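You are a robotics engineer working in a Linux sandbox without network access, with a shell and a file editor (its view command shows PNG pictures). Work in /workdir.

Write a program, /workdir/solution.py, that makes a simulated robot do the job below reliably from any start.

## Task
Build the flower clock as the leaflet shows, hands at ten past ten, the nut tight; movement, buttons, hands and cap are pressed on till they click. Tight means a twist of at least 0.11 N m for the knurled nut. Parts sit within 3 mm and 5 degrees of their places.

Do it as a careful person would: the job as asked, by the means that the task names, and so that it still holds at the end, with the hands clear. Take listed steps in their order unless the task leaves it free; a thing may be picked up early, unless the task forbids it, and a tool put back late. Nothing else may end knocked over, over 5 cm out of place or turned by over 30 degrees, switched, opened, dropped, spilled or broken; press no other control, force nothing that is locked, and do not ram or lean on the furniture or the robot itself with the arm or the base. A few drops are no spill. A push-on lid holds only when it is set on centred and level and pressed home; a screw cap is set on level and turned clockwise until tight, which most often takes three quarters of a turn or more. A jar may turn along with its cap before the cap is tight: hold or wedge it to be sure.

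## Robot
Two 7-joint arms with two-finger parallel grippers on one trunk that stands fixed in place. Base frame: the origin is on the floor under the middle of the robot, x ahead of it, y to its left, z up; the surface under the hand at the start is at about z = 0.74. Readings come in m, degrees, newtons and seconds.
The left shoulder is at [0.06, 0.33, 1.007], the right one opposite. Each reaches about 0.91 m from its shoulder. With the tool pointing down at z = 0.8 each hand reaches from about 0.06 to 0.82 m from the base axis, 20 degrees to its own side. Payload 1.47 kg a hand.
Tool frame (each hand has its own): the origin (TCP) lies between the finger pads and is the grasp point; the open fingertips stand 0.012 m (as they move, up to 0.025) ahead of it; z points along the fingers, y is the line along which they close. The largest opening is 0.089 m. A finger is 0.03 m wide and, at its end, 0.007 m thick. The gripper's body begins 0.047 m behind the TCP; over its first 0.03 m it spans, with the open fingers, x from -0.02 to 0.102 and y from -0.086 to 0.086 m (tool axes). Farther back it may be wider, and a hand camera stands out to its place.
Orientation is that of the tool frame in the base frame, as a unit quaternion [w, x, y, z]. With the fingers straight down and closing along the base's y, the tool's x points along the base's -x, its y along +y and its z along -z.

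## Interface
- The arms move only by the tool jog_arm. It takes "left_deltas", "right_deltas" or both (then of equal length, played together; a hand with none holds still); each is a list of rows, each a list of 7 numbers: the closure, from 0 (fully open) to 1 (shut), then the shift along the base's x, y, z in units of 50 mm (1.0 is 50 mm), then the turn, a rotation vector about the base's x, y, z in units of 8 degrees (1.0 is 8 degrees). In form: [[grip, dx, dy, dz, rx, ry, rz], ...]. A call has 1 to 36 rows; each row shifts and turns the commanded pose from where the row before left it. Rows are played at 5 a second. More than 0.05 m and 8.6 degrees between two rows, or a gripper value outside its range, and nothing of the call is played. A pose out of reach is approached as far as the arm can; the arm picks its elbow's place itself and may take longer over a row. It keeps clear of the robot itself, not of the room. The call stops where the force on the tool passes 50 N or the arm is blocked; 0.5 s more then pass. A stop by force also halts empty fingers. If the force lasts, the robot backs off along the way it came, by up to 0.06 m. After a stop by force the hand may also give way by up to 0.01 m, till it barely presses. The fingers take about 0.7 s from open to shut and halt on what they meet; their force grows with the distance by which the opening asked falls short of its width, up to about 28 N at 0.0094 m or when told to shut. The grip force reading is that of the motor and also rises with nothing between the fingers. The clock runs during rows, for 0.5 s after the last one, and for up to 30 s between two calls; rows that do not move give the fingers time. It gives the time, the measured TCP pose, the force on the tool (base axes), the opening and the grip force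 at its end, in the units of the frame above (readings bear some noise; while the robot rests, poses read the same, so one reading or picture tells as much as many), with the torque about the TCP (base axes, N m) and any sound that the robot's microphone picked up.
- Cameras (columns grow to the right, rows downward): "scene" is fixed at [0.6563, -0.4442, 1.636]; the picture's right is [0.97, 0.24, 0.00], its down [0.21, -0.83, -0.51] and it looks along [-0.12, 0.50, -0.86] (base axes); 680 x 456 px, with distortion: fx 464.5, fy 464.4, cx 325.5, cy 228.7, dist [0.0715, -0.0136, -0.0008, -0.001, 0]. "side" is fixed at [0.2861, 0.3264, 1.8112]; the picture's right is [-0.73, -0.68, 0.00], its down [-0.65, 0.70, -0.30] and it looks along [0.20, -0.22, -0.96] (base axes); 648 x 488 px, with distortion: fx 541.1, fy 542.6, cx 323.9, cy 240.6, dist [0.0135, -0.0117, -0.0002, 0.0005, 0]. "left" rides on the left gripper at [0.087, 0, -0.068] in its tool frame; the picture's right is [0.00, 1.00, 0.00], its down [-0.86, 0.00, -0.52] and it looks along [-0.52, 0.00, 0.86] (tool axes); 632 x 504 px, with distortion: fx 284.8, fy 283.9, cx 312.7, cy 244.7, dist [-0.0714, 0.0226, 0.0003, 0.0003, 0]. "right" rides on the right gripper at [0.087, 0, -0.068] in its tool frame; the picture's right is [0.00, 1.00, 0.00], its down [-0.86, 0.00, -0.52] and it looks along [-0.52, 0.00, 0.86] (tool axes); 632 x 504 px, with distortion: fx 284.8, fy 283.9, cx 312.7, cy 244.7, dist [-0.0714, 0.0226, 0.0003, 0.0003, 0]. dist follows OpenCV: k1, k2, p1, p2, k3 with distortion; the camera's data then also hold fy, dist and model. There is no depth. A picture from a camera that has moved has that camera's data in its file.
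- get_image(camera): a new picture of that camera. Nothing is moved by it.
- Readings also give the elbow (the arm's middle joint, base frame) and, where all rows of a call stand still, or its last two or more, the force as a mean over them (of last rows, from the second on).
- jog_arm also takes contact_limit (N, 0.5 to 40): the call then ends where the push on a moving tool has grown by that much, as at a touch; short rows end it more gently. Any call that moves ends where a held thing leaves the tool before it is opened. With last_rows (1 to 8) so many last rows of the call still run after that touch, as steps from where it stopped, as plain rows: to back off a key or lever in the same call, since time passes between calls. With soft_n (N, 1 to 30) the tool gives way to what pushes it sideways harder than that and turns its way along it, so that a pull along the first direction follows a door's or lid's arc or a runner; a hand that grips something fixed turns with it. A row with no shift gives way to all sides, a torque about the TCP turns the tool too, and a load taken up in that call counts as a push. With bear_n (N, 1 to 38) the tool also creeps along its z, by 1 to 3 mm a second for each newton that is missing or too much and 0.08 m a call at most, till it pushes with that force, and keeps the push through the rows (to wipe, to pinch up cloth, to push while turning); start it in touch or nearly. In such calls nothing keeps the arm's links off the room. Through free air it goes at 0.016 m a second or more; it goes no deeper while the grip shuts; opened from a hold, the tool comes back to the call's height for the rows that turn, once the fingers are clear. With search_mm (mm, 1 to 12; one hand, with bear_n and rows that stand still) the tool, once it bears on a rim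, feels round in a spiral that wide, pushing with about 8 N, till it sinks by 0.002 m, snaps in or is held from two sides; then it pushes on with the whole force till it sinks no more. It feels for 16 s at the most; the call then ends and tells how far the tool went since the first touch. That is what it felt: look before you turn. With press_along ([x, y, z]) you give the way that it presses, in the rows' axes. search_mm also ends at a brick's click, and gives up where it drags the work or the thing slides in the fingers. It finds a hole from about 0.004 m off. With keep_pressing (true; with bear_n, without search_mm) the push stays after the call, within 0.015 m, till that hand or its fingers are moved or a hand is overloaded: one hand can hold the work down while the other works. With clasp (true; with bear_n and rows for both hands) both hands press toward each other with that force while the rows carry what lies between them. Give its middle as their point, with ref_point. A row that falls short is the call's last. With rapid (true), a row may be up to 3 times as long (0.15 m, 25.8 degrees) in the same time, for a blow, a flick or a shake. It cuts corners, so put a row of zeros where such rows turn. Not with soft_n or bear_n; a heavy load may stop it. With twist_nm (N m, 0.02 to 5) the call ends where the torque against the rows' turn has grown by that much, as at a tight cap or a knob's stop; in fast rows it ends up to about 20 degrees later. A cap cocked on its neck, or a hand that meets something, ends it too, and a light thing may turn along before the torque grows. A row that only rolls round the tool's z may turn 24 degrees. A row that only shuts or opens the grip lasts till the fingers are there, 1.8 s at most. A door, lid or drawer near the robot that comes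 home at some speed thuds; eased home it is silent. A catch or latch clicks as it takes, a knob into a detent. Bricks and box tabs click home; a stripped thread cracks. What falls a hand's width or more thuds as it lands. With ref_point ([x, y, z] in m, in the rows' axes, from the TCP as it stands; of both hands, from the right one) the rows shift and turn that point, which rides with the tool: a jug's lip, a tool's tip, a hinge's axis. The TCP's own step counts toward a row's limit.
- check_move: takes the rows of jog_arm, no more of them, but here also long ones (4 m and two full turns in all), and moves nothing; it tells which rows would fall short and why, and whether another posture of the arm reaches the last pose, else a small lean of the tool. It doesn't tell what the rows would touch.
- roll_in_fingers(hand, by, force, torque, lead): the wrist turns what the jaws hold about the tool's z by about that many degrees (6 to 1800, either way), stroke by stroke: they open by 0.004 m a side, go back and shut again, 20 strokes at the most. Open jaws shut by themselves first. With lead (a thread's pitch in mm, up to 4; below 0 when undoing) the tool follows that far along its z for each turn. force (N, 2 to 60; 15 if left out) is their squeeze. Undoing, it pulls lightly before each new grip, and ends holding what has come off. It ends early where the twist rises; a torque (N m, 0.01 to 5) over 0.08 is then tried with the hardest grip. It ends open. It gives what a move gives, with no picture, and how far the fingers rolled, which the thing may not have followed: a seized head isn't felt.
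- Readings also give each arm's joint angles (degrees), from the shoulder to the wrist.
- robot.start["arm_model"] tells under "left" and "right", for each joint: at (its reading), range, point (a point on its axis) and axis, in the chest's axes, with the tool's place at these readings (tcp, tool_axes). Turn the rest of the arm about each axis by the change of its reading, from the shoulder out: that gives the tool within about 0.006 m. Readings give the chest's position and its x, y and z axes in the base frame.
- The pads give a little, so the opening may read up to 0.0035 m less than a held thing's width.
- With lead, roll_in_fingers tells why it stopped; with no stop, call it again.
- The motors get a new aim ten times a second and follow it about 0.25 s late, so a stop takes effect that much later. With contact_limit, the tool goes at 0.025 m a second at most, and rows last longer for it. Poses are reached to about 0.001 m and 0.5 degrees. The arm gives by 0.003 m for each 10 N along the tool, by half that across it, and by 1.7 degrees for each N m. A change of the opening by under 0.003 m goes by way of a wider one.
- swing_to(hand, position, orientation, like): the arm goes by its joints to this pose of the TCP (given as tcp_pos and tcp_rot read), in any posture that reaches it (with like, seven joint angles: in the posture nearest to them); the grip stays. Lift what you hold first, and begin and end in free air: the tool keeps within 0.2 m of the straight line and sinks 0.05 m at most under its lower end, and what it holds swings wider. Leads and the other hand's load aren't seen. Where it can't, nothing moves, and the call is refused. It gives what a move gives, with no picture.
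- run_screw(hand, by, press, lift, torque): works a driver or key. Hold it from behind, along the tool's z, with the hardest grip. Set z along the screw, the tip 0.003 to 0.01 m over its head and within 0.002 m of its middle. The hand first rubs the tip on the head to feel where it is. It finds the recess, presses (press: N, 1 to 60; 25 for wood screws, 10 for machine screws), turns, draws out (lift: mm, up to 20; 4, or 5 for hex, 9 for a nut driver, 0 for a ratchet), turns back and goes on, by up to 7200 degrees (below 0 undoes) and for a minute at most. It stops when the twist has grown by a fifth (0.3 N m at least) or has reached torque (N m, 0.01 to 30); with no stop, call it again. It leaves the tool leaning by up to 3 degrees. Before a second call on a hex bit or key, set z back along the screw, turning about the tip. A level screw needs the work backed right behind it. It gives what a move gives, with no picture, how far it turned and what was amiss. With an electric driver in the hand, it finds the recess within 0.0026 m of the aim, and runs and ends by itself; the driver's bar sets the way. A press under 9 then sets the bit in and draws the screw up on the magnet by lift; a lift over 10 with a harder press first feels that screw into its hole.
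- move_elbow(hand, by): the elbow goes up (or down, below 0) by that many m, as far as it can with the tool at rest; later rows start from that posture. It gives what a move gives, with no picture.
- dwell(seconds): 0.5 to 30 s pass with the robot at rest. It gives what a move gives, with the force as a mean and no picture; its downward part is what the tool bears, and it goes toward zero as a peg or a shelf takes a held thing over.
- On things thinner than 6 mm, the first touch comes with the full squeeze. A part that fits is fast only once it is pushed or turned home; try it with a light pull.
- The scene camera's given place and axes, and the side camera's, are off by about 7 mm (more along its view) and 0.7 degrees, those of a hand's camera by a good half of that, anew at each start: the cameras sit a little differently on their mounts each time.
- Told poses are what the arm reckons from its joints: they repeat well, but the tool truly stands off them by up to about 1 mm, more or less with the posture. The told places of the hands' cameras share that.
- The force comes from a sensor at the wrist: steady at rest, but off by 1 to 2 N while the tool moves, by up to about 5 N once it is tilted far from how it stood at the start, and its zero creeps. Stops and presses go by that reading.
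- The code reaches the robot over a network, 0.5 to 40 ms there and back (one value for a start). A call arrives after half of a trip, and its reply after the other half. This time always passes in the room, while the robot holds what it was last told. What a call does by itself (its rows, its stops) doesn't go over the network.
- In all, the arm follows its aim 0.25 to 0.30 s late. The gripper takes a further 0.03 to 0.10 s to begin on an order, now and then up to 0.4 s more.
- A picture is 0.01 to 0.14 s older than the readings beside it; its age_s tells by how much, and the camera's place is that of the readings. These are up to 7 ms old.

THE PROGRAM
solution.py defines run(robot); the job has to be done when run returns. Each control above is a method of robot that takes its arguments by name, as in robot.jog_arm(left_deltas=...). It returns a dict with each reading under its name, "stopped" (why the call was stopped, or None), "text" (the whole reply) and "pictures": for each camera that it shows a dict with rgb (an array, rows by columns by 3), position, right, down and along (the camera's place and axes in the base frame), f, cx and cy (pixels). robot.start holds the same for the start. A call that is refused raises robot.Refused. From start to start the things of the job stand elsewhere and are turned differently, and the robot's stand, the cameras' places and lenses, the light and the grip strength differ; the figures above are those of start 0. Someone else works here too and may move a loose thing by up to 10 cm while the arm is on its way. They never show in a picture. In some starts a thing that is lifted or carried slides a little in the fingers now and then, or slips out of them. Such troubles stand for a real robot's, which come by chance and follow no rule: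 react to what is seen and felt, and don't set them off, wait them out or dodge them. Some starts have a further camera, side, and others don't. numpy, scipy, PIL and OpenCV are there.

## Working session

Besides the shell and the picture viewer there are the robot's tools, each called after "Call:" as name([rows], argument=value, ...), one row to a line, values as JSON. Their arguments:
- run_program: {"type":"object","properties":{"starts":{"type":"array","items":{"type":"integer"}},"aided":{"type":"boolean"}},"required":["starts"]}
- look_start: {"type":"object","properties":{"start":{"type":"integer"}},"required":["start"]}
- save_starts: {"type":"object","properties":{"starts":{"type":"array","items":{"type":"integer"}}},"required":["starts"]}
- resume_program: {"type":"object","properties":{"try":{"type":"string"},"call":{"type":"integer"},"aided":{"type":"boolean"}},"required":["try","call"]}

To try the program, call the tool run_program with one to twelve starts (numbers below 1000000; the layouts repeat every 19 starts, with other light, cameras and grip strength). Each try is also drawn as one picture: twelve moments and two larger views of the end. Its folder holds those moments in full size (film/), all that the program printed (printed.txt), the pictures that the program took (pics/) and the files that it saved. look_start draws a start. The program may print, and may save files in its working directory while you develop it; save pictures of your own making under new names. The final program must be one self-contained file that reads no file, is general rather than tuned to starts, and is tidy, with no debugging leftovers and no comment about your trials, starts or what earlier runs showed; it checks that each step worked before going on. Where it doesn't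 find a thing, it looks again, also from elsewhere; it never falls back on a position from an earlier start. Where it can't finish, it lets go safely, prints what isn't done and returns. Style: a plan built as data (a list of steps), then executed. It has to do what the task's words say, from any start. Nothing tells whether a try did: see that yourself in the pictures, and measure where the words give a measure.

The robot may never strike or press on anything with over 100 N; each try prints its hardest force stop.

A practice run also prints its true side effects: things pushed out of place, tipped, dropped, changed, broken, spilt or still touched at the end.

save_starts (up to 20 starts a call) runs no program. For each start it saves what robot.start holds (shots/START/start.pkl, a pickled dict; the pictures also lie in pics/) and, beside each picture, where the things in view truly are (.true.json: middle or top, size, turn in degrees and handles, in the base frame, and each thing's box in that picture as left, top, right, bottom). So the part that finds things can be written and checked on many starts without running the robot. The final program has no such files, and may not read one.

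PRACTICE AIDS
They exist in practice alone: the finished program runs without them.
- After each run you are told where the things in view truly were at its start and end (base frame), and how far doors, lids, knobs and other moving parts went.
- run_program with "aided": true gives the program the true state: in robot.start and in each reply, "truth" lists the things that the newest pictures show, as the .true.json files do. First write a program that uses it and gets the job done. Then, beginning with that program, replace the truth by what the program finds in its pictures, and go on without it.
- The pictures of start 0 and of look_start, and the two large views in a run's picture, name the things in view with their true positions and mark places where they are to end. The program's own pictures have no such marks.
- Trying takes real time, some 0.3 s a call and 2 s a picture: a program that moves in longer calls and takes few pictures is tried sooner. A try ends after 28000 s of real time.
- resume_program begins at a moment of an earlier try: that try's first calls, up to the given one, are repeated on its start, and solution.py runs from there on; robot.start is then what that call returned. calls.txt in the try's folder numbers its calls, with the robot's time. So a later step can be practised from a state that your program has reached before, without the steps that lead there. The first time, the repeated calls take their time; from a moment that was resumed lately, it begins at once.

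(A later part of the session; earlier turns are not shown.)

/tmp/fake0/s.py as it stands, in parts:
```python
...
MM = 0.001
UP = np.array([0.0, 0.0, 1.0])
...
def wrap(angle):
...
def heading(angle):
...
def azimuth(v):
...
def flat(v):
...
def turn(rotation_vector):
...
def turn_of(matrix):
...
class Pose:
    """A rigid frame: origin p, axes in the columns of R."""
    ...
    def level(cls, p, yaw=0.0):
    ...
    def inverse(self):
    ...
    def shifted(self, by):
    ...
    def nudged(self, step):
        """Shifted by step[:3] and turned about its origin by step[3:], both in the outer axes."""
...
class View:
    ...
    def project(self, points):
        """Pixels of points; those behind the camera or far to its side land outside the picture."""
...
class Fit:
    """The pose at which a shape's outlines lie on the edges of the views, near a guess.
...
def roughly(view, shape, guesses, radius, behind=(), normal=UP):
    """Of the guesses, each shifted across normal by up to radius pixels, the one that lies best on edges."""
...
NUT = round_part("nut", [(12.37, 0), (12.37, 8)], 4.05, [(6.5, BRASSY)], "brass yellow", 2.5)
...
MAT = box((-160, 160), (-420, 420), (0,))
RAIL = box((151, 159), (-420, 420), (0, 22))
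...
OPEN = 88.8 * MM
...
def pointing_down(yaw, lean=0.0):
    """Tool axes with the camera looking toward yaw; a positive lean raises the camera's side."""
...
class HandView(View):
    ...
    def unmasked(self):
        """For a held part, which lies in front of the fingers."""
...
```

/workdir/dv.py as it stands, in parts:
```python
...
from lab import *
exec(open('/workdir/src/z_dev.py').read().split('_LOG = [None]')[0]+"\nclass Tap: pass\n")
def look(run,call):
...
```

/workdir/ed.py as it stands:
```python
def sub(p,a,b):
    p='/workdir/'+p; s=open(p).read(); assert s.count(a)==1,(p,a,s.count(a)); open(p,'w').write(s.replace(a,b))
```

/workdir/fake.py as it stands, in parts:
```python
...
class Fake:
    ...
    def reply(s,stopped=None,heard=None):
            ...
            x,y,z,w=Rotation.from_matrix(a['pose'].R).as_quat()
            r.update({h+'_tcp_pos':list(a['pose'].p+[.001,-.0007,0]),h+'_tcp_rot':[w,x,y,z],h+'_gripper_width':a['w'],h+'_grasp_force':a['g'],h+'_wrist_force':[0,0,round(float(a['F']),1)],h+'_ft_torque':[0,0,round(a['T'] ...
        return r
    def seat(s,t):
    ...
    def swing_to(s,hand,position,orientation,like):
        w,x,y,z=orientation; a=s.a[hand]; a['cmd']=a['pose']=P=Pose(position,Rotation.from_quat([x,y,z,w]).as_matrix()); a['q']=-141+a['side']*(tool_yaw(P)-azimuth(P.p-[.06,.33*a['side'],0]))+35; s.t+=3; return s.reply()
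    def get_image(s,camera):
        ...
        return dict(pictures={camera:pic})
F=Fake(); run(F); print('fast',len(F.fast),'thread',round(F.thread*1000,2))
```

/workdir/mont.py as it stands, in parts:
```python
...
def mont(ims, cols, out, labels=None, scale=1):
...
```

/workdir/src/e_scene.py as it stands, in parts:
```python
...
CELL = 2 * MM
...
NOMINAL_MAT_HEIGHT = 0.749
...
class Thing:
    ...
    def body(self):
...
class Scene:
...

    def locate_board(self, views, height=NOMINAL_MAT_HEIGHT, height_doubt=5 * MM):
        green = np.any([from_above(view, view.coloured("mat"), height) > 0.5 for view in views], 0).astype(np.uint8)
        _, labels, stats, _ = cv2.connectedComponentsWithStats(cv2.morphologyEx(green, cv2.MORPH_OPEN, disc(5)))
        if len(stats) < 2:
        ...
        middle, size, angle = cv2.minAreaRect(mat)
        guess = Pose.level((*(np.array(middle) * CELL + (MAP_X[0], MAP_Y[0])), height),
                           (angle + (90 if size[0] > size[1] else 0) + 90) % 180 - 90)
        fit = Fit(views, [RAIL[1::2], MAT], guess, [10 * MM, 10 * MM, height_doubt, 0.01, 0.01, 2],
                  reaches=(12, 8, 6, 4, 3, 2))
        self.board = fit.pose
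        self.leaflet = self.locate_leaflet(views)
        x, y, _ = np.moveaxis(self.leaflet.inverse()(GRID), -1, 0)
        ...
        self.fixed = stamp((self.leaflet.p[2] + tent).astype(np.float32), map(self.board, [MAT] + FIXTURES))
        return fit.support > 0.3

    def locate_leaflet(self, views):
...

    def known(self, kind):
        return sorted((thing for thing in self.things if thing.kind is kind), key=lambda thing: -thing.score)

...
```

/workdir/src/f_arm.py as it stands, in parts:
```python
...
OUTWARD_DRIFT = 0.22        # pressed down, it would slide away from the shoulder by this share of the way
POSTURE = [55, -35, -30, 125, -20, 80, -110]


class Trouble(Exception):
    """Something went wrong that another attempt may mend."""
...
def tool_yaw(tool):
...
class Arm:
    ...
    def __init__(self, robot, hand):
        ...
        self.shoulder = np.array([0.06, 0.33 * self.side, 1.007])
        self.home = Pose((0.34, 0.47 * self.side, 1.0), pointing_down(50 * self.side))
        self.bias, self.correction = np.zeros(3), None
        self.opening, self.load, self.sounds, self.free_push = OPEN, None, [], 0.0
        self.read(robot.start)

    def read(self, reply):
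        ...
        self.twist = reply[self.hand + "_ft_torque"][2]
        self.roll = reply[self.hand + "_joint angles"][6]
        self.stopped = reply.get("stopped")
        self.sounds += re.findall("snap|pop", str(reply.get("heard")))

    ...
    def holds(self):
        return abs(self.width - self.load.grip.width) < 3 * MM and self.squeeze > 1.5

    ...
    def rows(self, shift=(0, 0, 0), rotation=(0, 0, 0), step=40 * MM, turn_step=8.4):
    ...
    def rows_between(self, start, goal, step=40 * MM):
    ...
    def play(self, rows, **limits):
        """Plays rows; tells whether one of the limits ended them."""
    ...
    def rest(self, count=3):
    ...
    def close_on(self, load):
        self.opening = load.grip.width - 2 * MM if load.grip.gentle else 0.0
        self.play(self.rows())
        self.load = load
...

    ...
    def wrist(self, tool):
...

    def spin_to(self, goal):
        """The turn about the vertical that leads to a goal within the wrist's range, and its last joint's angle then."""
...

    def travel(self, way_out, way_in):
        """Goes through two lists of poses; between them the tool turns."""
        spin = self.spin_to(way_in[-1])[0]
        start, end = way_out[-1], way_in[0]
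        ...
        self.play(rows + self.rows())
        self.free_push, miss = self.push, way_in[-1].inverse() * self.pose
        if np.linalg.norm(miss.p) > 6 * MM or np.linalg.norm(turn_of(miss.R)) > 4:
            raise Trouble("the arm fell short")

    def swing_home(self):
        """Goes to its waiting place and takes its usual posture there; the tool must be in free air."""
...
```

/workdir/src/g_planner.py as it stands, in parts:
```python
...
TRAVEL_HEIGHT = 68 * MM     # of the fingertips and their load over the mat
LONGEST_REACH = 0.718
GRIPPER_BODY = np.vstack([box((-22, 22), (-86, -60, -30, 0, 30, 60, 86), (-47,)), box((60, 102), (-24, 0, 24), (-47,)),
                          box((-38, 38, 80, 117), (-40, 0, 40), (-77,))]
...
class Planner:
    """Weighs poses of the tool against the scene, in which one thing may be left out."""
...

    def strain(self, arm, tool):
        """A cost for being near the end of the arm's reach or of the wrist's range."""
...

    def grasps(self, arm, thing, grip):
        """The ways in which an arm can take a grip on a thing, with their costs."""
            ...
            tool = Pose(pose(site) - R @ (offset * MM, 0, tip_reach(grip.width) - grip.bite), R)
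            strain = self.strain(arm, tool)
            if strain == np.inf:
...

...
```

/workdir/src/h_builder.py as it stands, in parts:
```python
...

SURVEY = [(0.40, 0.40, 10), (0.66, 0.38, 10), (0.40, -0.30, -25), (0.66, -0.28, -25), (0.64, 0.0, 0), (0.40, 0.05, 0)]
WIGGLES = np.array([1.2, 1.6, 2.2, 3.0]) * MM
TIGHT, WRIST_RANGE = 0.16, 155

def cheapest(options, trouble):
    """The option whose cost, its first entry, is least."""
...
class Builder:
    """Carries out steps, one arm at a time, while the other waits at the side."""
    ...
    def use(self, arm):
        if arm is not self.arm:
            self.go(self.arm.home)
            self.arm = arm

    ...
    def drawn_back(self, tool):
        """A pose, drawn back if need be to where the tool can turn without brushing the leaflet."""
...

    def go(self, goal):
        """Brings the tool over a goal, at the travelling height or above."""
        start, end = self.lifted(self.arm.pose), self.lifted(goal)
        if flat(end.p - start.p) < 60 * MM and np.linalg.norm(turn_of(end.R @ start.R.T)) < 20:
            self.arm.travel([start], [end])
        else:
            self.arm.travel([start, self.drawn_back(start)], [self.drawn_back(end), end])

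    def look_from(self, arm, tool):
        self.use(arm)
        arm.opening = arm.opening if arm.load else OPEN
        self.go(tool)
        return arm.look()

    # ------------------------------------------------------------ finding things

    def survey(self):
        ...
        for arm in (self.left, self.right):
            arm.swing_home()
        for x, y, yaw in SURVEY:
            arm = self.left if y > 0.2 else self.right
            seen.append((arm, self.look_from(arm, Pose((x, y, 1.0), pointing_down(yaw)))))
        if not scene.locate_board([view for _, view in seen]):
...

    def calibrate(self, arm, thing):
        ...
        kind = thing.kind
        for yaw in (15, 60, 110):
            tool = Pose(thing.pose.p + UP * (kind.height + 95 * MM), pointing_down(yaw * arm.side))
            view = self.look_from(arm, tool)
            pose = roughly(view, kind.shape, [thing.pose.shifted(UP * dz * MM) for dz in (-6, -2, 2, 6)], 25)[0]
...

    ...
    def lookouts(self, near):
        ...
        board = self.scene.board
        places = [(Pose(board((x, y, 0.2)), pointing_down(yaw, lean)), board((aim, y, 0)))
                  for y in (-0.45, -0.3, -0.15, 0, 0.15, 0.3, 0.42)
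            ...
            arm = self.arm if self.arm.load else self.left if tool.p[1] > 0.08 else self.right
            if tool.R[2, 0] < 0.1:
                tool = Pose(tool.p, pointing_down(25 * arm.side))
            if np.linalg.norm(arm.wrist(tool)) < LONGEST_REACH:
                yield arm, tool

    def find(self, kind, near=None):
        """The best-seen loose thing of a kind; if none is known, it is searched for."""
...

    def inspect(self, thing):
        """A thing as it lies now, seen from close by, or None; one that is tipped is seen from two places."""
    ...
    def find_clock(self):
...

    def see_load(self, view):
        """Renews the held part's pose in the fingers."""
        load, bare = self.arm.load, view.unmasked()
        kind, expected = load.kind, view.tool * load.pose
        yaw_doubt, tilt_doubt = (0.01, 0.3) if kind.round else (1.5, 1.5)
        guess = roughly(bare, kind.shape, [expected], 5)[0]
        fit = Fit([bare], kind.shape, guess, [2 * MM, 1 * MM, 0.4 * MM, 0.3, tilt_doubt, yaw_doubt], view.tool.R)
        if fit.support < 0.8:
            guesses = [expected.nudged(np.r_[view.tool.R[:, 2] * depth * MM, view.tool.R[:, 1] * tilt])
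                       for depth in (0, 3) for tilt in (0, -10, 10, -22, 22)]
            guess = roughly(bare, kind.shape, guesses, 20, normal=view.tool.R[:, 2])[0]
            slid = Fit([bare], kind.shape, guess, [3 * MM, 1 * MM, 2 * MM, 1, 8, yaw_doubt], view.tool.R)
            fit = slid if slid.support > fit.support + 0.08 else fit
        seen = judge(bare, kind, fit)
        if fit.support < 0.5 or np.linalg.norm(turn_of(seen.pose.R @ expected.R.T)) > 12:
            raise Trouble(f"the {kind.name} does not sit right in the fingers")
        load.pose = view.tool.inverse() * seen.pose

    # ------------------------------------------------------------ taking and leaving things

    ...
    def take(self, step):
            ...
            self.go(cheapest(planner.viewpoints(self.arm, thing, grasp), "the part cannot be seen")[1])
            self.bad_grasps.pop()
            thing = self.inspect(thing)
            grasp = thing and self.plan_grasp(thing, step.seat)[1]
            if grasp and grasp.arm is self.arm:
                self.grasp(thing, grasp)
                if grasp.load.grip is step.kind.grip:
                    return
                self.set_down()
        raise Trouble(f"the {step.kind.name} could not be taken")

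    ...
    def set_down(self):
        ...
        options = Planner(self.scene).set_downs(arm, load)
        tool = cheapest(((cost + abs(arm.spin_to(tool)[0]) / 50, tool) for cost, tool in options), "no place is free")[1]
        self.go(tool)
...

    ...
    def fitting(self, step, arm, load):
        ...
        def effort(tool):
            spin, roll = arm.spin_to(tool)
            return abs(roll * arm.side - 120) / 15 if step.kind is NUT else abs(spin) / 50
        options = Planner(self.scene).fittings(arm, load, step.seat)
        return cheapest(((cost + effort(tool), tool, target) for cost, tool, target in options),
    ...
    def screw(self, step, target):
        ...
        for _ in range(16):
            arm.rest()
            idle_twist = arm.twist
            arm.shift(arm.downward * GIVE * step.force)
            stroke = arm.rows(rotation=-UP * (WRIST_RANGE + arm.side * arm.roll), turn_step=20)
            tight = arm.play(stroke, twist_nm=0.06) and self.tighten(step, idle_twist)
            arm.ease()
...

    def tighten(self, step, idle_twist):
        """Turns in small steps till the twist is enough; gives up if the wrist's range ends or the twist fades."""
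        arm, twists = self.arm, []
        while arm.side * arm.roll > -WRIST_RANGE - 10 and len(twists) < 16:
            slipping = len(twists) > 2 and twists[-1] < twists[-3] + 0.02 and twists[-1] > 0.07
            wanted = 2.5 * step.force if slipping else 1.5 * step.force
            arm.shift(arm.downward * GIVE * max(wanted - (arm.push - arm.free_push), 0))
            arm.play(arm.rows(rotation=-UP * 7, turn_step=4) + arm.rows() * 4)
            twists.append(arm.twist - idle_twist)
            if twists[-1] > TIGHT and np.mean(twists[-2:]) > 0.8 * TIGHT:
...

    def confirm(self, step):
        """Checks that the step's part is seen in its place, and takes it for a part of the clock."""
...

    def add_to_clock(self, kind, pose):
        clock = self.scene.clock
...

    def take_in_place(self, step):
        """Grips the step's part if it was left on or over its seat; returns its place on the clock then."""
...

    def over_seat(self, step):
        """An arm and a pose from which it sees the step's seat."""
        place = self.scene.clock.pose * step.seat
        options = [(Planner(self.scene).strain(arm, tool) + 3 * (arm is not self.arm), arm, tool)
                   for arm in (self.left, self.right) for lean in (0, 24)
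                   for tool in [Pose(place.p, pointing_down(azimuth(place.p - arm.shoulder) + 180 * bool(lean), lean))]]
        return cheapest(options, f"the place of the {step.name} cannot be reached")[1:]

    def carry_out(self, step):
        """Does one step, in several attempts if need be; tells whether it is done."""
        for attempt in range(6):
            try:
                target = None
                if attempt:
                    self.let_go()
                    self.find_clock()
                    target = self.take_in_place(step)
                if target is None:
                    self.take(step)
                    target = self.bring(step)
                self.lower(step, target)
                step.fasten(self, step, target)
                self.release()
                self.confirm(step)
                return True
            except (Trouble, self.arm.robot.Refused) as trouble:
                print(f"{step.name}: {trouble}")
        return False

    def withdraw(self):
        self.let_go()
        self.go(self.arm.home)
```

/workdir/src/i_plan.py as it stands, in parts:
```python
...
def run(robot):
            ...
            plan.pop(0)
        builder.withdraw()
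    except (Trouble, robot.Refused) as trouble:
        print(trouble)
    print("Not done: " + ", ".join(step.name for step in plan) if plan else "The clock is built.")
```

```bash
cd /workdir && python - <<'E'
from ed import sub
F='src/f_arm.py'; G='src/g_planner.py'; H='src/h_builder.py'
sub(F,'''POSTURE = [55, -35, -30, 125, -20, 80, -110]
''','''LONGEST_REACH = 0.718       # from the shoulder to the wrist
POSTURE = [-26.6, -32.3, 0, 140.9, 0, 71.4]     # at the waiting place, with the elbow straight up
''')
sub(F,'''        self.home = Pose((0.34, 0.47 * self.side, 1.0), pointing_down(50 * self.side))
''','''        self.home = np.array([0.34, 0.47 * self.side, 1.0])
''')
sub(F,'''        self.opening, self.load, self.sounds, self.free_push = OPEN, None, [], 0.0
''','''        self.opening, self.load, self.sounds = OPEN, None, []
        self.free_push = self.free_twist = 0.0
''')
sub(F,'''        self.stopped = reply.get("stopped")
''','''        self.elbow = reply[self.hand + "_elbow"] - self.shoulder
        self.stopped = reply.get("stopped")
''')
sub(F,"self.squeeze > 1.5","self.squeeze > 0.8")
sub(F,'''        self.opening = load.grip.width - 2 * MM if load.grip.gentle else 0.0
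''','''        self.opening = load.grip.width - 2.5 * MM if load.grip.gentle else 0.0
        self.free_twist = self.twist
''')
s=open(F).read(); a=s.index('    def spin_to'); b=s.index('    def travel')
s=s[:a]+'''    def roll_at(self, tool):
        """The last joint's angle at a pose, with the elbow straight up."""
        return wrap(180 + self.side * (tool_yaw(tool) - azimuth(self.wrist(tool))))

    def spin_to(self, goal):
        """The turn about the vertical that leads to a goal within the last joint's range."""
        roll = self.roll + wrap(self.roll_at(self.pose) - self.roll)
        return self.side * (self.roll_at(goal) - roll) + wrap(azimuth(self.wrist(goal)) - azimuth(self.wrist(self.pose)))

    def strain(self, tool):
        """A cost for being near the end of the arm's reach or of the last joint's range, or across the body."""
        lifted = tool.shifted(UP * max(NOMINAL_MAT_HEIGHT + 94 * MM - tool.p[2], 0))
        reach, roll, across = np.linalg.norm(self.wrist(lifted)), abs(self.roll_at(tool)), -self.side * tool.p[1]
        if reach > LONGEST_REACH or roll > 152 or across > 0.27:
            return np.inf
        return max(reach - 0.68, 0) / 0.008 + max(roll - 115, 0) / 5 + max(across - 0.12, 0) / 0.02

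    @property
    def askew(self):
        """Whether the elbow has drifted far to one side."""
        return abs(self.elbow @ heading(azimuth(self.wrist(self.pose)) + 90)) > 0.11

'''+s[b:]
s=s.replace("spin = self.spin_to(way_in[-1])[0]","spin = self.spin_to(way_in[-1])")
s=s.replace('''        self.free_push, miss = self.push, way_in[-1].inverse() * self.pose
        if np.linalg.norm(miss.p) > 6 * MM or np.linalg.norm(turn_of(miss.R)) > 4:
            raise Trouble("the arm fell short")
''','''        self.free_push, miss = self.push, way_in[-1].inverse() * self.pose
        return np.linalg.norm(miss.p) < 6 * MM and np.linalg.norm(turn_of(miss.R)) < 4
''').replace('"""Goes through two lists of poses; between them the tool turns."""','"""Goes through two lists of poses, between which the tool turns; tells whether it arrived."""')
a=s.index('    def swing_home')
s=s[:a]+'''    def swing_home(self, roll=0.0):
        """Rises, goes to its waiting place and takes its usual posture there, with the last joint at roll."""
        high = self.pose.shifted(UP * max(0.95 - self.pose.p[2], 0))
        bearing = azimuth(self.home - self.shoulder)
        aside = Pose(self.home, turn(UP * (bearing - azimuth(high.p - self.shoulder))) @ high.R)
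        self.play(self.rows_between(self.pose, high) + self.rows_between(high, aside))
        x, y, z, w = Rotation.from_matrix(pointing_down(bearing + self.side * (roll - 180))).as_quat().tolist()
        self.read(self.robot.swing_to(hand=self.hand, position=self.home.tolist(), orientation=[w, x, y, z],
                                      like=POSTURE + [float(roll)]))
'''
open(F,'w').write(s)
s=open(G).read(); a=s.index('    def strain'); b=s.index('    def grasps'); s=s[:a]+s[b:]
s=s.replace("LONGEST_REACH = 0.718\n","").replace("self.strain(arm, tool)","arm.strain(tool)").replace("arm.spin_to(tool)[0]","arm.spin_to(tool)")
open(G,'w').write(s)
sub(H,"            self.go(self.arm.home)\n            self.arm = arm","            self.arm.swing_home()\n            self.arm = arm")
s=open(H).read(); a=s.index('    def go(self'); b=s.index('    def look_from')
s=s[:a]+'''    def go(self, goal):
        """Brings the tool over a goal, at the travelling height or above; a posture gone askew is set right first."""
        arm, end = self.arm, self.lifted(goal)
        for again in (False, True):
            start = self.lifted(arm.pose)
            near = flat(end.p - start.p) < 60 * MM and np.linalg.norm(turn_of(end.R @ start.R.T)) < 20
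            if again or arm.askew and not near:
                arm.travel([start], [self.drawn_back(start)])
                arm.swing_home(np.clip(arm.roll_at(end), -150, 150))
                start, near = arm.pose, False
            way_out, way_in = ([], []) if near else ([self.drawn_back(start)], [self.drawn_back(end)])
            if arm.travel([start, *way_out], [*way_in, end]):
                return
        raise Trouble("the arm fell short")

'''+s[b:]
s=s.replace("            arm.swing_home()\n        for x, y, yaw in SURVEY","            arm.swing_home(-150)\n        for x, y, yaw in SURVEY")
s=s.replace('''            if tool.R[2, 0] < 0.1:
                tool = Pose(tool.p, pointing_down(25 * arm.side))
            if np.linalg.norm(arm.wrist(tool)) < LONGEST_REACH:
''','''            if tool.R[2, 0] < 0.1:
                tool = Pose(tool.p, pointing_down(azimuth(tool.p - arm.shoulder) + 60 * arm.side))
            if arm.strain(tool) < np.inf:
''')
s=s.replace("arm.spin_to(tool)[0]","arm.spin_to(tool)")
s=s.replace('''            spin, roll = arm.spin_to(tool)
            return abs(roll * arm.side - 120) / 15 if step.kind is NUT else abs(spin) / 50
''','''            return abs(arm.roll_at(tool) * arm.side - 120) / 15 if step.kind is NUT else abs(arm.spin_to(tool)) / 50
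''')
s=s.replace("Planner(self.scene).strain(arm, tool)","arm.strain(tool)")
s=s.replace("pointing_down(azimuth(place.p - arm.shoulder) + 180 * bool(lean), lean)","pointing_down(azimuth(place.p - arm.shoulder) + 180, lean)")
a=s.index('    def see_load'); b=s.index('    # ------------------------------------------------------------ taking and')
s=s[:a]+'''    def see_load(self, view):
        """Renews the held part's pose. A small shift is taken to lie across the fingers, a large one to be a slide."""
        load, bare, axes = self.arm.load, view.unmasked(), view.tool.R
        kind, expected = load.kind, view.tool * load.pose
        tilt_doubt, yaw_doubt = (0.3, 0.01) if kind.round else (1.5, 1.5)
        guess = roughly(bare, kind.shape, [expected], 4)[0]
        fit = Fit([bare], kind.shape, guess, [2 * MM, 1 * MM, 0.4 * MM, 0.3, tilt_doubt, yaw_doubt], axes)
        guesses = [expected.nudged(np.r_[0, 0, 0, axes[:, 1] * tilt]) for tilt in ((0,) if kind.round else (0, -8, 8, -16, 16))]
        guess = roughly(bare, kind.shape, guesses, 20, normal=np.cross(axes[:, 1], UP))[0]
        slid = Fit([bare], kind.shape, guess, [0.6 * MM, 1 * MM, 2 * MM, 0.3, 3 * tilt_doubt, yaw_doubt], axes)
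        points = np.vstack(kind.body)
        if np.abs(view.project(slid.pose(points)) - view.project(expected(points))).mean(0).max() > 3.5:
            fit = slid if slid.support > max(fit.support - 0.05, 0.55) else fit
        if fit.support > 0.4:
            load.pose = view.tool.inverse() * fit.pose
        if np.linalg.norm(turn_of((view.tool * load.pose).R @ expected.R.T)) > 12:
            raise Trouble(f"the {kind.name} does not sit right in the fingers")

'''+s[b:]
s=s.replace('''            arm.rest()
            idle_twist = arm.twist
''','').replace("self.tighten(step, idle_twist)","self.tighten(step)").replace("def tighten(self, step, idle_twist)","def tighten(self, step)")
s=s.replace('''len(twists) < 16:
            slipping = len(twists) > 2 and twists[-1] < twists[-3] + 0.02 and twists[-1] > 0.07''','''len(twists) < 24:
            slipping = len(twists) > 3 and 0.07 < twists[-1] < twists[-4] + 0.02''')
s=s.replace("arm.rows(rotation=-UP * 7, turn_step=4)","arm.rows(rotation=-UP * 5, turn_step=3)").replace("arm.twist - idle_twist","arm.twist - arm.free_twist")
s=s.replace("TIGHT, WRIST_RANGE = 0.16, 155","TIGHT, WRIST_RANGE = 0.17, 150")
a=s.index('    def confirm'); b=s.index('    def add_to_clock')
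s=s[:a]+'''    def confirm(self, step, seen):
        """Whether the step's part, as seen, is in its place; if so, it is taken for a part of the clock."""
        miss = seen and (self.scene.clock.pose * step.seat).inverse() * seen.pose
        if not seen or abs(miss.p[2]) > 2.2 * MM or abs(miss.yaw) > 3.5:
            return False
        self.add_to_clock(step.kind, seen.pose)
        return True

'''+s[b:]
a=s.index('    def take_in_place'); b=s.index('    def over_seat')
s=s[:a]+'''    def take_in_place(self, step, thing):
        """Grips the step's part where it was left, on or over its seat."""
        planner = Planner(self.scene)
        options = planner.grasps(self.arm, thing, step.kind.grip)
        grasp = cheapest(options, f"the {step.name} cannot be reached")[1]
        self.grasp(thing, grasp)

'''+s[b:]
s=s.replace('''        self.bad_grasps.pop()
        self.scene.things.remove(thing)
''','''        self.bad_grasps.pop()
        self.scene.forget(thing)
''')
a=s.index('    def carry_out')
s=s[:a]+'''    def carry_out(self, step):
        """Does one step, in several attempts if need be; tells whether it is done."""
        fast = step.fasten is Builder.lay
        for attempt in range(6):
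            try:
                seen = None
                if attempt:
                    self.let_go()
                    self.find_clock()
                    self.look_from(*self.over_seat(step))
                    seen = self.on_seat(step, np.arange(0, 21, 4) * MM)
                    if fast and self.confirm(step, seen):
                        return True
                fast, target = step.fasten is Builder.lay, step.seat
                if seen:
                    self.take_in_place(step, seen)
                else:
                    self.take(step)
                    target = self.bring(step)
                self.lower(step, target)
                step.fasten(self, step, target)
                fast = True
                self.release()
                if self.confirm(step, self.on_seat(step)):
                    return True
                print(f"{step.name}: it is not seen in its place")
            except (Trouble, self.arm.robot.Refused) as trouble:
                print(f"{step.name}: {trouble}")
        return False

    def withdraw(self):
        """Empties the hand and takes it clear of the work."""
        for _ in range(3):
            try:
                self.let_go()
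                return self.arm.swing_home()
            except (Trouble, self.arm.robot.Refused) as trouble:
                print(trouble)
'''
open(H,'w').write(s)
sub('src/e_scene.py','''    def known(self, kind):''','''    def forget(self, thing):
        self.things = [other for other in self.things if other is not thing]

    def known(self, kind):''')
sub('src/i_plan.py','''        builder.withdraw()
    except (Trouble, robot.Refused) as trouble:
        print(trouble)
''','''    except (Trouble, robot.Refused) as trouble:
        print(trouble)
    builder.withdraw()
''')
sub('fake.py',"h+'_joint angles':[0]*6+[a['q']]}","h+'_joint angles':[0]*6+[a['q']],h+'_elbow':[.06,.33*a['side'],1.3]}")
sub('fake.py',"a['q']=-141+a['side']*(tool_yaw(P)-azimuth(P.p-[.06,.33*a['side'],0]))+35","a['q']=like[6]")
sub('src/z_dev.py',"""q7 {r[h + '_joint angles'][6]:.0f}\"""","""q{r[h + '_joint angles'][2]:.0f},{r[h + '_joint angles'][4]:.0f},{r[h + '_joint angles'][6]:.0f}\"""")
E
grep -n "things.remove" src/*.py; (for s in 0 1 3 5; do python fake.py $s > /tmp/f$s.txt 2>&1 & done; wait); tail -n 6 /tmp/f0.txt /tmp/f1.txt /tmp/f3.txt /tmp/f5.txt | cut -c1-220; grep -c . /tmp/f?.txt; nproc
```

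```text
src/h_builder.py:88:        scene.things.remove(scene.clock)
src/h_builder.py:109:                self.scene.things.remove(thing)
src/h_builder.py:210:        self.scene.things.remove(thing)
==> /tmp/f0.txt <==
purple button at 12: the purple button at 12 did not click
purple button at 12: the purple button at 12 did not click
purple button at 12: the purple button at 12 did not click
Not done: purple button at 12, yellow button at 1, pink button at 2, blue button at 3, purple button at 4, yellow button at 5, pink button at 6, blue button at 7, purple button at 8, yellow button at 9, pink button at 10
sim 581s real 45s cpu 32s calls 397 pics 83 0:31 1:25 2:29 3:23 4:138 5:259!
fast 2 thread -0.09

==> /tmp/f1.txt <==
purple button at 12: the fingers did not close on the part
purple button at 12: the fingers did not close on the part
purple button at 12: the fingers did not close on the part
Not done: purple button at 12, yellow button at 1, pink button at 2, blue button at 3, purple button at 4, yellow button at 5, pink button at 6, blue button at 7, purple button at 8, yellow button at 9, pink button at 10
sim 411s real 37s cpu 24s calls 281 pics 59 0:30 1:18 2:38 3:23 4:125 5:109!
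fast 2 thread -0.09

==> /tmp/f3.txt <==
  FAKE q7 178.21956283762702 survey.look_from.go.travel
  FAKE q7 178.21956283762702 survey.look_from.go.travel
the work board was not found
Not done: movement, rubber washer, dial, brass washer, nut, purple button at 12, yellow button at 1, pink button at 2, blue button at 3, purple button at 4, yellow button at 5, pink button at 6, blue button at 7, purple 
sim 51s real 2s cpu 2s calls 24 pics 6 
fast 0 thread 4.5

==> /tmp/f5.txt <==
movement: the movement could not be taken
movement: the movement could not be taken
movement: the movement could not be taken
Not done: movement, rubber washer, dial, brass washer, nut, purple button at 12, yellow button at 1, pink button at 2, blue button at 3, purple button at 4, yellow button at 5, pink button at 6, blue button at 7, purple 
sim 1382s real 111s cpu 98s calls 688 pics 261 0:1317!
fast 0 thread 4.5
/tmp/f0.txt:18
/tmp/f1.txt:13
/tmp/f3.txt:8
/tmp/f5.txt:13
2
```

```bash
cd /workdir && python - <<'E'
from ed import sub
H='src/h_builder.py'
sub(H,"SURVEY = [(0.40, 0.40, 10), (0.66, 0.38, 10), (0.40, -0.30, -25), (0.66, -0.28, -25), (0.64, 0.0, 0), (0.40, 0.05, 0)]","SURVEY = [(0.42, 0.38), (0.68, 0.36), (0.40, -0.30), (0.66, -0.28), (0.64, 0.0), (0.40, 0.05)]")
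sub(H,'''        for x, y, yaw in SURVEY:
            arm = self.left if y > 0.2 else self.right
            seen.append((arm, self.look_from(arm, Pose((x, y, 1.0), pointing_down(yaw)))))''','''        for x, y in SURVEY:
            arm = self.left if y > 0.2 else self.right
            seen.append((arm, self.look_from(arm, arm.upright_at((x, y, 1.0), -145))))''')
sub(H,"arm.swing_home(-150)","arm.swing_home(-145)")
sub(H,'''        for yaw in (15, 60, 110):
            tool = Pose(thing.pose.p + UP * (kind.height + 95 * MM), pointing_down(yaw * arm.side))
            view = self.look_from(arm, tool)''','''        for roll in (-135, -90, -45):
            view = self.look_from(arm, arm.upright_at(thing.pose.p + UP * (kind.height + 95 * MM), roll))''')
s=open(H).read(); a=s.index('        places = [(Pose(board((x, y, 0.2))'); b=s.index('    def find(self')
s=s[:a]+'''        places = [board((x, y, 0.2)) for y in (-0.45, -0.3, -0.15, 0, 0.15, 0.3, 0.42) for x in (-0.16, 0.03, 0.15)]
        for place in sorted(places, key=lambda place: flat(place - near)):
            arm = self.arm if self.arm.load else self.left if place[1] > 0.08 else self.right
            tool = arm.upright_at(place, -120)
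            if board.inverse()(place)[0] > 0.1:
                tool = Pose(place - 20 * MM * board.R[:, 0], pointing_down(180, 25))
            if arm.strain(tool) < np.inf:
                yield arm, tool

'''+s[b:]
s=s.replace("self.scene.things.remove(thing)","self.scene.forget(thing)").replace("scene.things.remove(scene.clock)","scene.forget(scene.clock)")
open(H,'w').write(s)
F='src/f_arm.py'
sub(F,'''    def spin_to(self, goal):''','''    def upright_at(self, point, roll):
        """The tool pointing straight down at a point, with the last joint at roll."""
        return Pose(point, pointing_down(azimuth(point - self.shoulder) + self.side * (roll - 180)))

    def spin_to(self, goal):''')
sub(F,'''        bearing = azimuth(self.home - self.shoulder)
        aside = Pose(self.home, turn(UP * (bearing - azimuth(high.p - self.shoulder))) @ high.R)
        self.play(self.rows_between(self.pose, high) + self.rows_between(high, aside))
        x, y, z, w = Rotation.from_matrix(pointing_down(bearing + self.side * (roll - 180))).as_quat().tolist()''','''        swing = azimuth(self.home - self.shoulder) - azimuth(high.p - self.shoulder)
        aside = Pose(self.home, turn(UP * swing) @ high.R)
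        self.play(self.rows_between(self.pose, high) + self.rows_between(high, aside))
        x, y, z, w = Rotation.from_matrix(self.upright_at(self.home, roll).R).as_quat().tolist()''')
E
grep -E "plan_grasp|inspect|TROUBLE" /tmp/fake5/log.txt | head -8 | cut -c1-220; grep -A22 "=== step 5" /tmp/fake0/log.txt | tail -14 | cut -c1-200;  grep -A12 "=== step 5" /tmp/fake1/log.txt | cut -c1-200
```

```text
   plan_grasp 0.1s: movement (612.5 -272.6 750.5) y-161.9 t0.0 s0.63: right grip (612.5 -272.6 779.0) yaw -162 lean 0 in(-0.0 0.0 28.5) ground False play 0.006
30 r take.inspect.look get_image #9
   inspect 0.6s: movement (612.5 -272.6 750.5) y-161.9 t0.0 s0.63 -> None
   plan_grasp 0.1s: movement (615.3 -272.6 750.5) y-162.0 t0.0 s0.54: right grip (615.3 -272.6 779.1) yaw -162 lean 0 in(0.0 0.0 28.5) ground False play 0.006
34 r take.inspect.look get_image #11
   inspect 0.8s: movement (615.3 -272.6 750.5) y-162.0 t0.0 s0.54 -> None
   plan_grasp 0.1s: movement (615.3 -272.6 750.5) y-162.0 t0.0 s0.54: right grip (615.3 -272.6 779.1) yaw -162 lean 0 in(0.0 0.0 28.5) ground False play 0.006
38 r take.inspect.look get_image #13
207 315s r take.grasp.move 4r d(-0.0 0.0 -51.2) a0  -> (465.1 -259.1 793.6) F[0, 0, 0.0] Tz0 w35.8 g0.2 q0,0,45  
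208 317s r take.grasp.feel 8r d(-0.0 -0.0 -14.0) a0 {'contact_limit': 2.0} -> (465.1 -259.1 779.6) F[0, 0, 0.0] Tz0 w35.8 g0.2 q0,0,45  
209 318s r take.grasp.close_on 1r d(0.0 0.0 0.0) a0  -> (465.1 -259.1 779.6) F[0, 0, 0.0] Tz0 w23.3 g25 q0,0,45  
210 322s r bring.go.travel 17r d(154.1 379.0 68.0) a30  -> (619.2 119.9 847.6) F[0, 0, 0.0] Tz0 w23.3 g25 q0,0,42  
211 r bring.line_up.look get_image #43
   see_load 0.0s: (-8.8 0.0 26.8) y-30.6 t167.8 world (615.1 120.6 819.5) y30.0 t0.2 [sup 1.00 n117 b0.03]
   see_clock 0.1s: True (543.0 120.0 781.9) y-0.1 t0.0 [sup 0.89 n420 b-0.34]
   gap 0.0s: 37.6 off (0.1 0.7 37.6)
212 324s r bring.feel 9r d(-0.1 -0.7 -31.4) a0 {'contact_limit': 2.0} -> (619.1 119.2 816.2) F[0, 0, 0.0] Tz0 w23.3 g25 q0,0,42  
213 r lower.line_up.look get_image #44
   see_load 0.0s: (-8.6 0.0 26.6) y-30.6 t167.7 world (615.2 119.9 788.3) y30.0 t0.3 [sup 1.00 n118 b0.06]
   see_clock 0.1s: True (542.9 119.9 781.6) y-0.0 t0.1 [sup 0.84 n350 b-0.39]
   gap 0.0s: 6.6 off (0.3 -0.0 6.6)
214 325s r lower.settles.feel 8r d(-0.3 0.0 -11.6) a0 {'contact_limit': 4} -> (618.8 119.2 811.6) F[0, 0, 0.4] Tz0 w23.3 g25 q0,0,42 contact 
=== step 5 purple button at 12 after call 197
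   plan_grasp 0.2s: purple button (410.9 -146.7 741.4) y-0.0 t0.0 s0.96: left grip (410.9 -146.7 769.3) yaw 180 lean 0 in(0.0 0.0 27.9) ground False play 0.006
198 295s l take.go.travel 10r d(-180.9 -167.1 1.4) a68  -> (411.9 -147.4 844.3) F[0, 0, 0.0] Tz0.0 w35.8 g0.2 q0,0,54  
199 l take.inspect.look get_image #41
   inspect 0.3s: purple button (410.9 -146.7 741.4) y-0.0 t0.0 s0.96 -> purple button (413.3 -148.0 741.5) y-0.0 t0.0 s0.97
   plan_grasp 0.2s: purple button (413.3 -148.0 741.5) y-0.0 t0.0 s0.97: left grip (413.3 -148.0 769.4) yaw 180 lean 0 in(0.0 -0.0 27.9) ground False play 0.006
200 296s l take.grasp.go.travel 2r d(2.4 -1.2 -1.4) a0  -> (414.3 -148.7 843.0) F[0, 0, 0.0] Tz0.0 w35.8 g0.2 q0,0,54  
201 297s l take.grasp.move 4r d(-0.0 0.0 -59.6) a0  -> (414.3 -148.7 783.4) F[0, 0, 0.0] Tz0.0 w35.8 g0.2 q0,0,54  
202 299s l take.grasp.feel 9r d(0.0 -0.0 -14.0) a0 {'contact_limit': 2.0} -> (414.3 -148.7 769.4) F[0, 0, 0.0] Tz0.0 w35.8 g0.2 q0,0,54  
203 300s l take.grasp.close_on 1r d(0.0 0.0 0.0) a0  -> (414.3 -148.7 769.4) F[0, 0, 0.0] Tz0.0 w23.3 g25 q0,0,54  
204 303s l bring.go.travel 14r d(250.9 168.5 76.9) a0  -> (665.2 19.8 846.2) F[0, 0, 0.0] Tz0.0 w23.3 g25 q0,0,27  
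205 l bring.line_up.look get_image #42
   see_load 0.0s: (0.8 -0.0 27.3) y-0.0 t179.8 world (665.0 20.5 818.9) y-0.0 t0.2 [sup 1.00 n121 b0.05]
```

```bash
cd /workdir && python - <<'E'
from ed import sub
H='src/h_builder.py'
sub(H,'''            self.bad_grasps.pop()
            thing = self.inspect(thing)
            grasp = thing and self.plan_grasp(thing, step.seat)[1]
            if grasp and grasp.arm is self.arm:
''','''            thing = self.inspect(thing)
            if thing is None:
                continue
            self.bad_grasps.pop()
            grasp = self.plan_grasp(thing, step.seat)[1]
            if grasp.arm is self.arm:
''')
E
(for s in 3 5; do python fake.py $s until=5 > /tmp/f$s.txt 2>&1 & done; wait); tail -n 4 /tmp/f3.txt /tmp/f5.txt | cut -c1-120; python build.py
```

```text
==> /tmp/f3.txt <==
the work board was not found
Not done: movement, rubber washer, dial, brass washer, nut, purple button at 12, yellow button at 1, pink button at 2, b
sim 36s real 2s cpu 2s calls 22 pics 6 
fast 0 thread 4.5

==> /tmp/f5.txt <==
added cap
Not done: purple button at 12, yellow button at 1, pink button at 2, blue button at 3, purple button at 4, yellow button
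sim 312s real 24s cpu 24s calls 220 pics 48 0:73 1:24 2:20 3:20 4:124
fast 1 thread -0.08
1814 lines
```

```bash
cd /workdir && cat /tmp/fake3/log.txt | cut -c1-200 | tail -22; python -c "
from mont import mont; import glob
mont(sorted(glob.glob('/tmp/fake3/00*.jpg')),3,'v/a.png',scale=.5)"
```

```text
3 8s r survey.swing_home 9r d(-237.4 -213.2 5.5) a35  -> (340.0 -470.0 1000.0) F[0, 0, 0.0] Tz0 w88.8 g0.2 q0,0,-145  
4 11s r survey.swing_home swing_to #0  -> (341.0 -470.7 1000.0) F[0, 0, 0.0] Tz0 w88.8 g0.2 q0,0,-145  
5 12s l survey.look_from.go.travel 4r d(79.0 -89.3 0.0) a19  -> (420.0 380.0 1000.0) F[0, 0, 0.0] Tz0 w88.8 g0.2 q0,0,-145  
6 l survey.look_from.look get_image #1
7 14s l survey.look_from.go.travel 8r d(261.0 -20.7 0.0) a5  -> (681.0 359.3 1000.0) F[0, 0, 0.0] Tz0 w88.8 g0.2 q0,0,-145  
8 l survey.look_from.look get_image #2
9 16s l survey.look_from.use.swing_home 10r d(-340.0 110.0 0.0) a24  -> (341.0 469.3 1000.0) F[0, 0, 0.0] Tz0 w88.8 g0.2 q0,0,-145  
10 19s l survey.look_from.use.swing_home swing_to #2  -> (341.0 469.3 1000.0) F[0, 0, 0.0] Tz0 w88.8 g0.2 q0,0,0  
11 21s r survey.look_from.go.travel 6r d(59.0 170.7 0.0) a32  -> (400.0 -300.0 1000.0) F[0, 0, 0.0] Tz0 w88.8 g0.2 q0,0,-145  
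12 r survey.look_from.look get_image #3
13 23s r survey.look_from.go.travel 8r d(261.0 19.3 0.0) a0  -> (661.0 -280.7 1000.0) F[0, 0, 0.0] Tz0 w88.8 g0.2 q0,0,-145  
14 r survey.look_from.look get_image #4
15 26s r survey.look_from.go.travel 9r d(-20.0 280.0 0.0) a25  -> (641.0 -0.7 1000.0) F[0, 0, 0.0] Tz0 w88.8 g0.2 q0,0,-145  
16 r survey.look_from.look get_image #5
17 28s r survey.look_from.go.travel 8r d(-240.0 50.0 0.0) a19  -> (401.0 49.3 1000.0) F[0, 0, 0.0] Tz0 w88.8 g0.2 q0,0,-145  
18 r survey.look_from.look get_image #6
   locate_board 1.5s: (649.4 69.6 751.9) y0.1 t0.0 [sup 0.20 n1383 b0.01]
   survey: TROUBLE the work board was not found
19 28s r withdraw.let_go.open_to 1r d(0.0 0.0 0.0) a0  -> (401.0 49.3 1000.0) F[0, 0, 0.0] Tz0 w88.8 g0.2 q0,0,-145  
20 29s r withdraw.let_go.go.travel 1r d(0.0 0.0 0.0) a0  -> (401.0 49.3 1000.0) F[0, 0, 0.0] Tz0 w88.8 g0.2 q0,0,-145  
21 33s r withdraw.swing_home 15r d(-60.1 -519.9 0.0) a75  -> (340.9 -470.6 1000.0) F[0, 0, 0.0] Tz0 w88.8 g0.2 q0,0,-145  
22 36s r withdraw.swing_home swing_to #6  -> (341.0 -470.7 1000.0) F[0, 0, 0.0] Tz0 w88.8 g0.2 q0,0,0  
```

View /workdir/v/a.png

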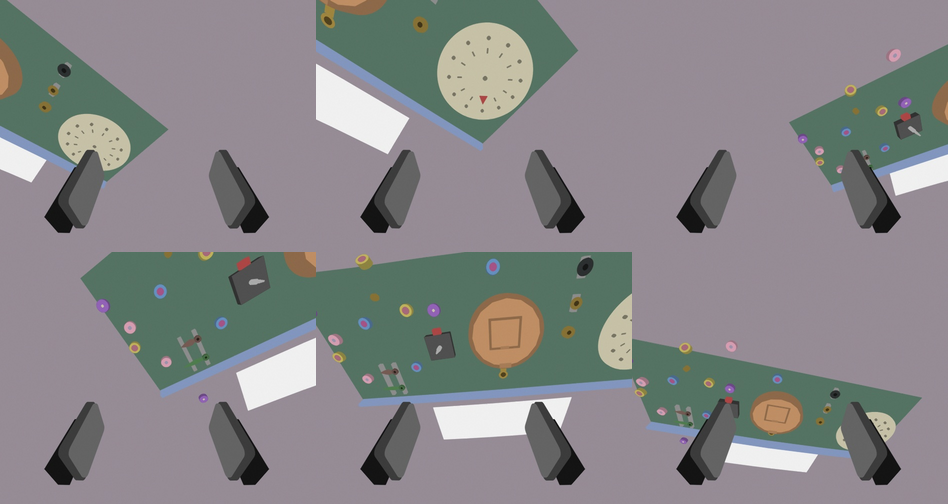

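```bash
cd /workdir && sed -i 's/^F=Fake(); run(F)/F=Fake(); print("true board",F.board.p); run(F)/' fake.py && python fake.py 3 until=0 | head -4; grep locate_board /tmp/fake[015]/log.txt runs/017_*/log.txt | cut -c1-140
```

```text
added blue button
added cap
true board [0.65 0.07 0.75]
the work board was not found
/tmp/fake0/log.txt:   locate_board 1.6s: (552.0 120.3 751.1) y-0.1 t0.0 [sup 0.34 n1434 b-0.13]
/tmp/fake0/log.txt:   locate_board 1.5s: (549.4 119.2 750.2) y0.0 t0.0 [sup 0.25 n1515 b0.50]
/tmp/fake1/log.txt:   locate_board 1.6s: (596.6 20.9 756.6) y0.0 t0.0 [sup 0.50 n1568 b1.10]
/tmp/fake1/log.txt:   locate_board 1.6s: (599.8 20.8 750.3) y0.0 t0.0 [sup 0.21 n1666 b-0.17]
/tmp/fake5/log.txt:   locate_board 1.4s: (598.4 123.0 754.8) y-0.0 t0.0 [sup 0.42 n1333 b0.64]
/tmp/fake5/log.txt:   locate_board 1.4s: (599.7 119.6 750.4) y0.0 t0.0 [sup 0.17 n1418 b0.01]
runs/017_start0/log.txt:   locate_board 1.4s: (552.2 114.8 752.5) y-0.6 t0.0 [sup 0.67 n1435 b-0.03]
runs/017_start0/log.txt:   locate_board 1.5s: (552.5 119.7 749.3) y-0.2 t0.0 [sup 0.81 n1535 b0.03]
runs/017_start1/log.txt:   locate_board 1.5s: (603.3 17.1 743.2) y-0.2 t0.0 [sup 0.81 n1608 b0.09]
runs/017_start1/log.txt:   locate_board 1.5s: (601.3 19.9 748.9) y-0.0 t0.0 [sup 0.75 n1720 b0.12]
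runs/017_start2/log.txt:   locate_board 1.4s: (501.8 123.5 742.5) y0.3 t0.0 [sup 0.68 n1436 b0.02]
runs/017_start2/log.txt:   locate_board 1.5s: (502.2 119.3 749.5) y-0.3 t0.0 [sup 0.60 n1490 b-0.06]
runs/017_start4/log.txt:   locate_board 1.5s: (604.3 71.8 742.7) y-0.4 t0.0 [sup 0.46 n1599 b-0.10]
runs/017_start4/log.txt:   locate_board 1.5s: (602.1 69.8 748.8) y-0.0 t0.0 [sup 0.85 n1699 b0.21]
```

```bash
cd /workdir && python - <<'E'
from ed import sub
H='src/h_builder.py'; S='src/e_scene.py'
sub(H,'''        for x, y in SURVEY:
            arm = self.left if y > 0.2 else self.right
            seen.append((arm, self.look_from(arm, arm.upright_at((x, y, 1.0), -145))))
        if not scene.locate_board([view for _, view in seen]):
            raise Trouble("the work board was not found")
''','''        for roll in (-145, -60, 60):
            for x, y in SURVEY:
                arm = self.left if y > 0.2 else self.right
                seen.append((arm, self.look_from(arm, arm.upright_at((x, y, 1.0), roll))))
            if scene.locate_board([view for _, view in seen]):
                break
        else:
            raise Trouble("the work board was not found")
''')
sub(S,'''        guess = Pose.level((*(np.array(middle) * CELL''','''        if not np.allclose(sorted(size), np.ptp(MAT, axis=0)[:2] / CELL, rtol=0.15):
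            return False
        guess = Pose.level((*(np.array(middle) * CELL''')
sub(S,'''        fit = Fit(views, [RAIL[1::2], MAT], guess, [10 * MM, 10 * MM, height_doubt, 0.01, 0.01, 2],
                  reaches=(12, 8, 6, 4, 3, 2))
        self.board = fit.pose
''','''        self.board = Fit(views, [RAIL[1::2], MAT], guess, [10 * MM, 10 * MM, height_doubt, 0.01, 0.01, 2],
                         reaches=(12, 8, 6, 4, 3, 2)).pose
''')
sub(S,"        return fit.support > 0.3\n","        return True\n")
sub(S,"height_doubt=5 * MM):\n","height_doubt=5 * MM):\n        \"\"\"Finds the board by its green mat, and the leaflet behind it; tells whether the whole mat was seen.\"\"\"\n")
E
python fake.py 3 until=3 | tail -3 | cut -c1-150; python build.py
```

```text
Not done: brass washer, nut, purple button at 12, yellow button at 1, pink button at 2, blue button at 3, purple button at 4, yellow button at 5, pink
sim 129s real 12s cpu 12s calls 81 pics 21 0:34 1:25 2:20
fast 1 thread 4.5
1819 lines
```

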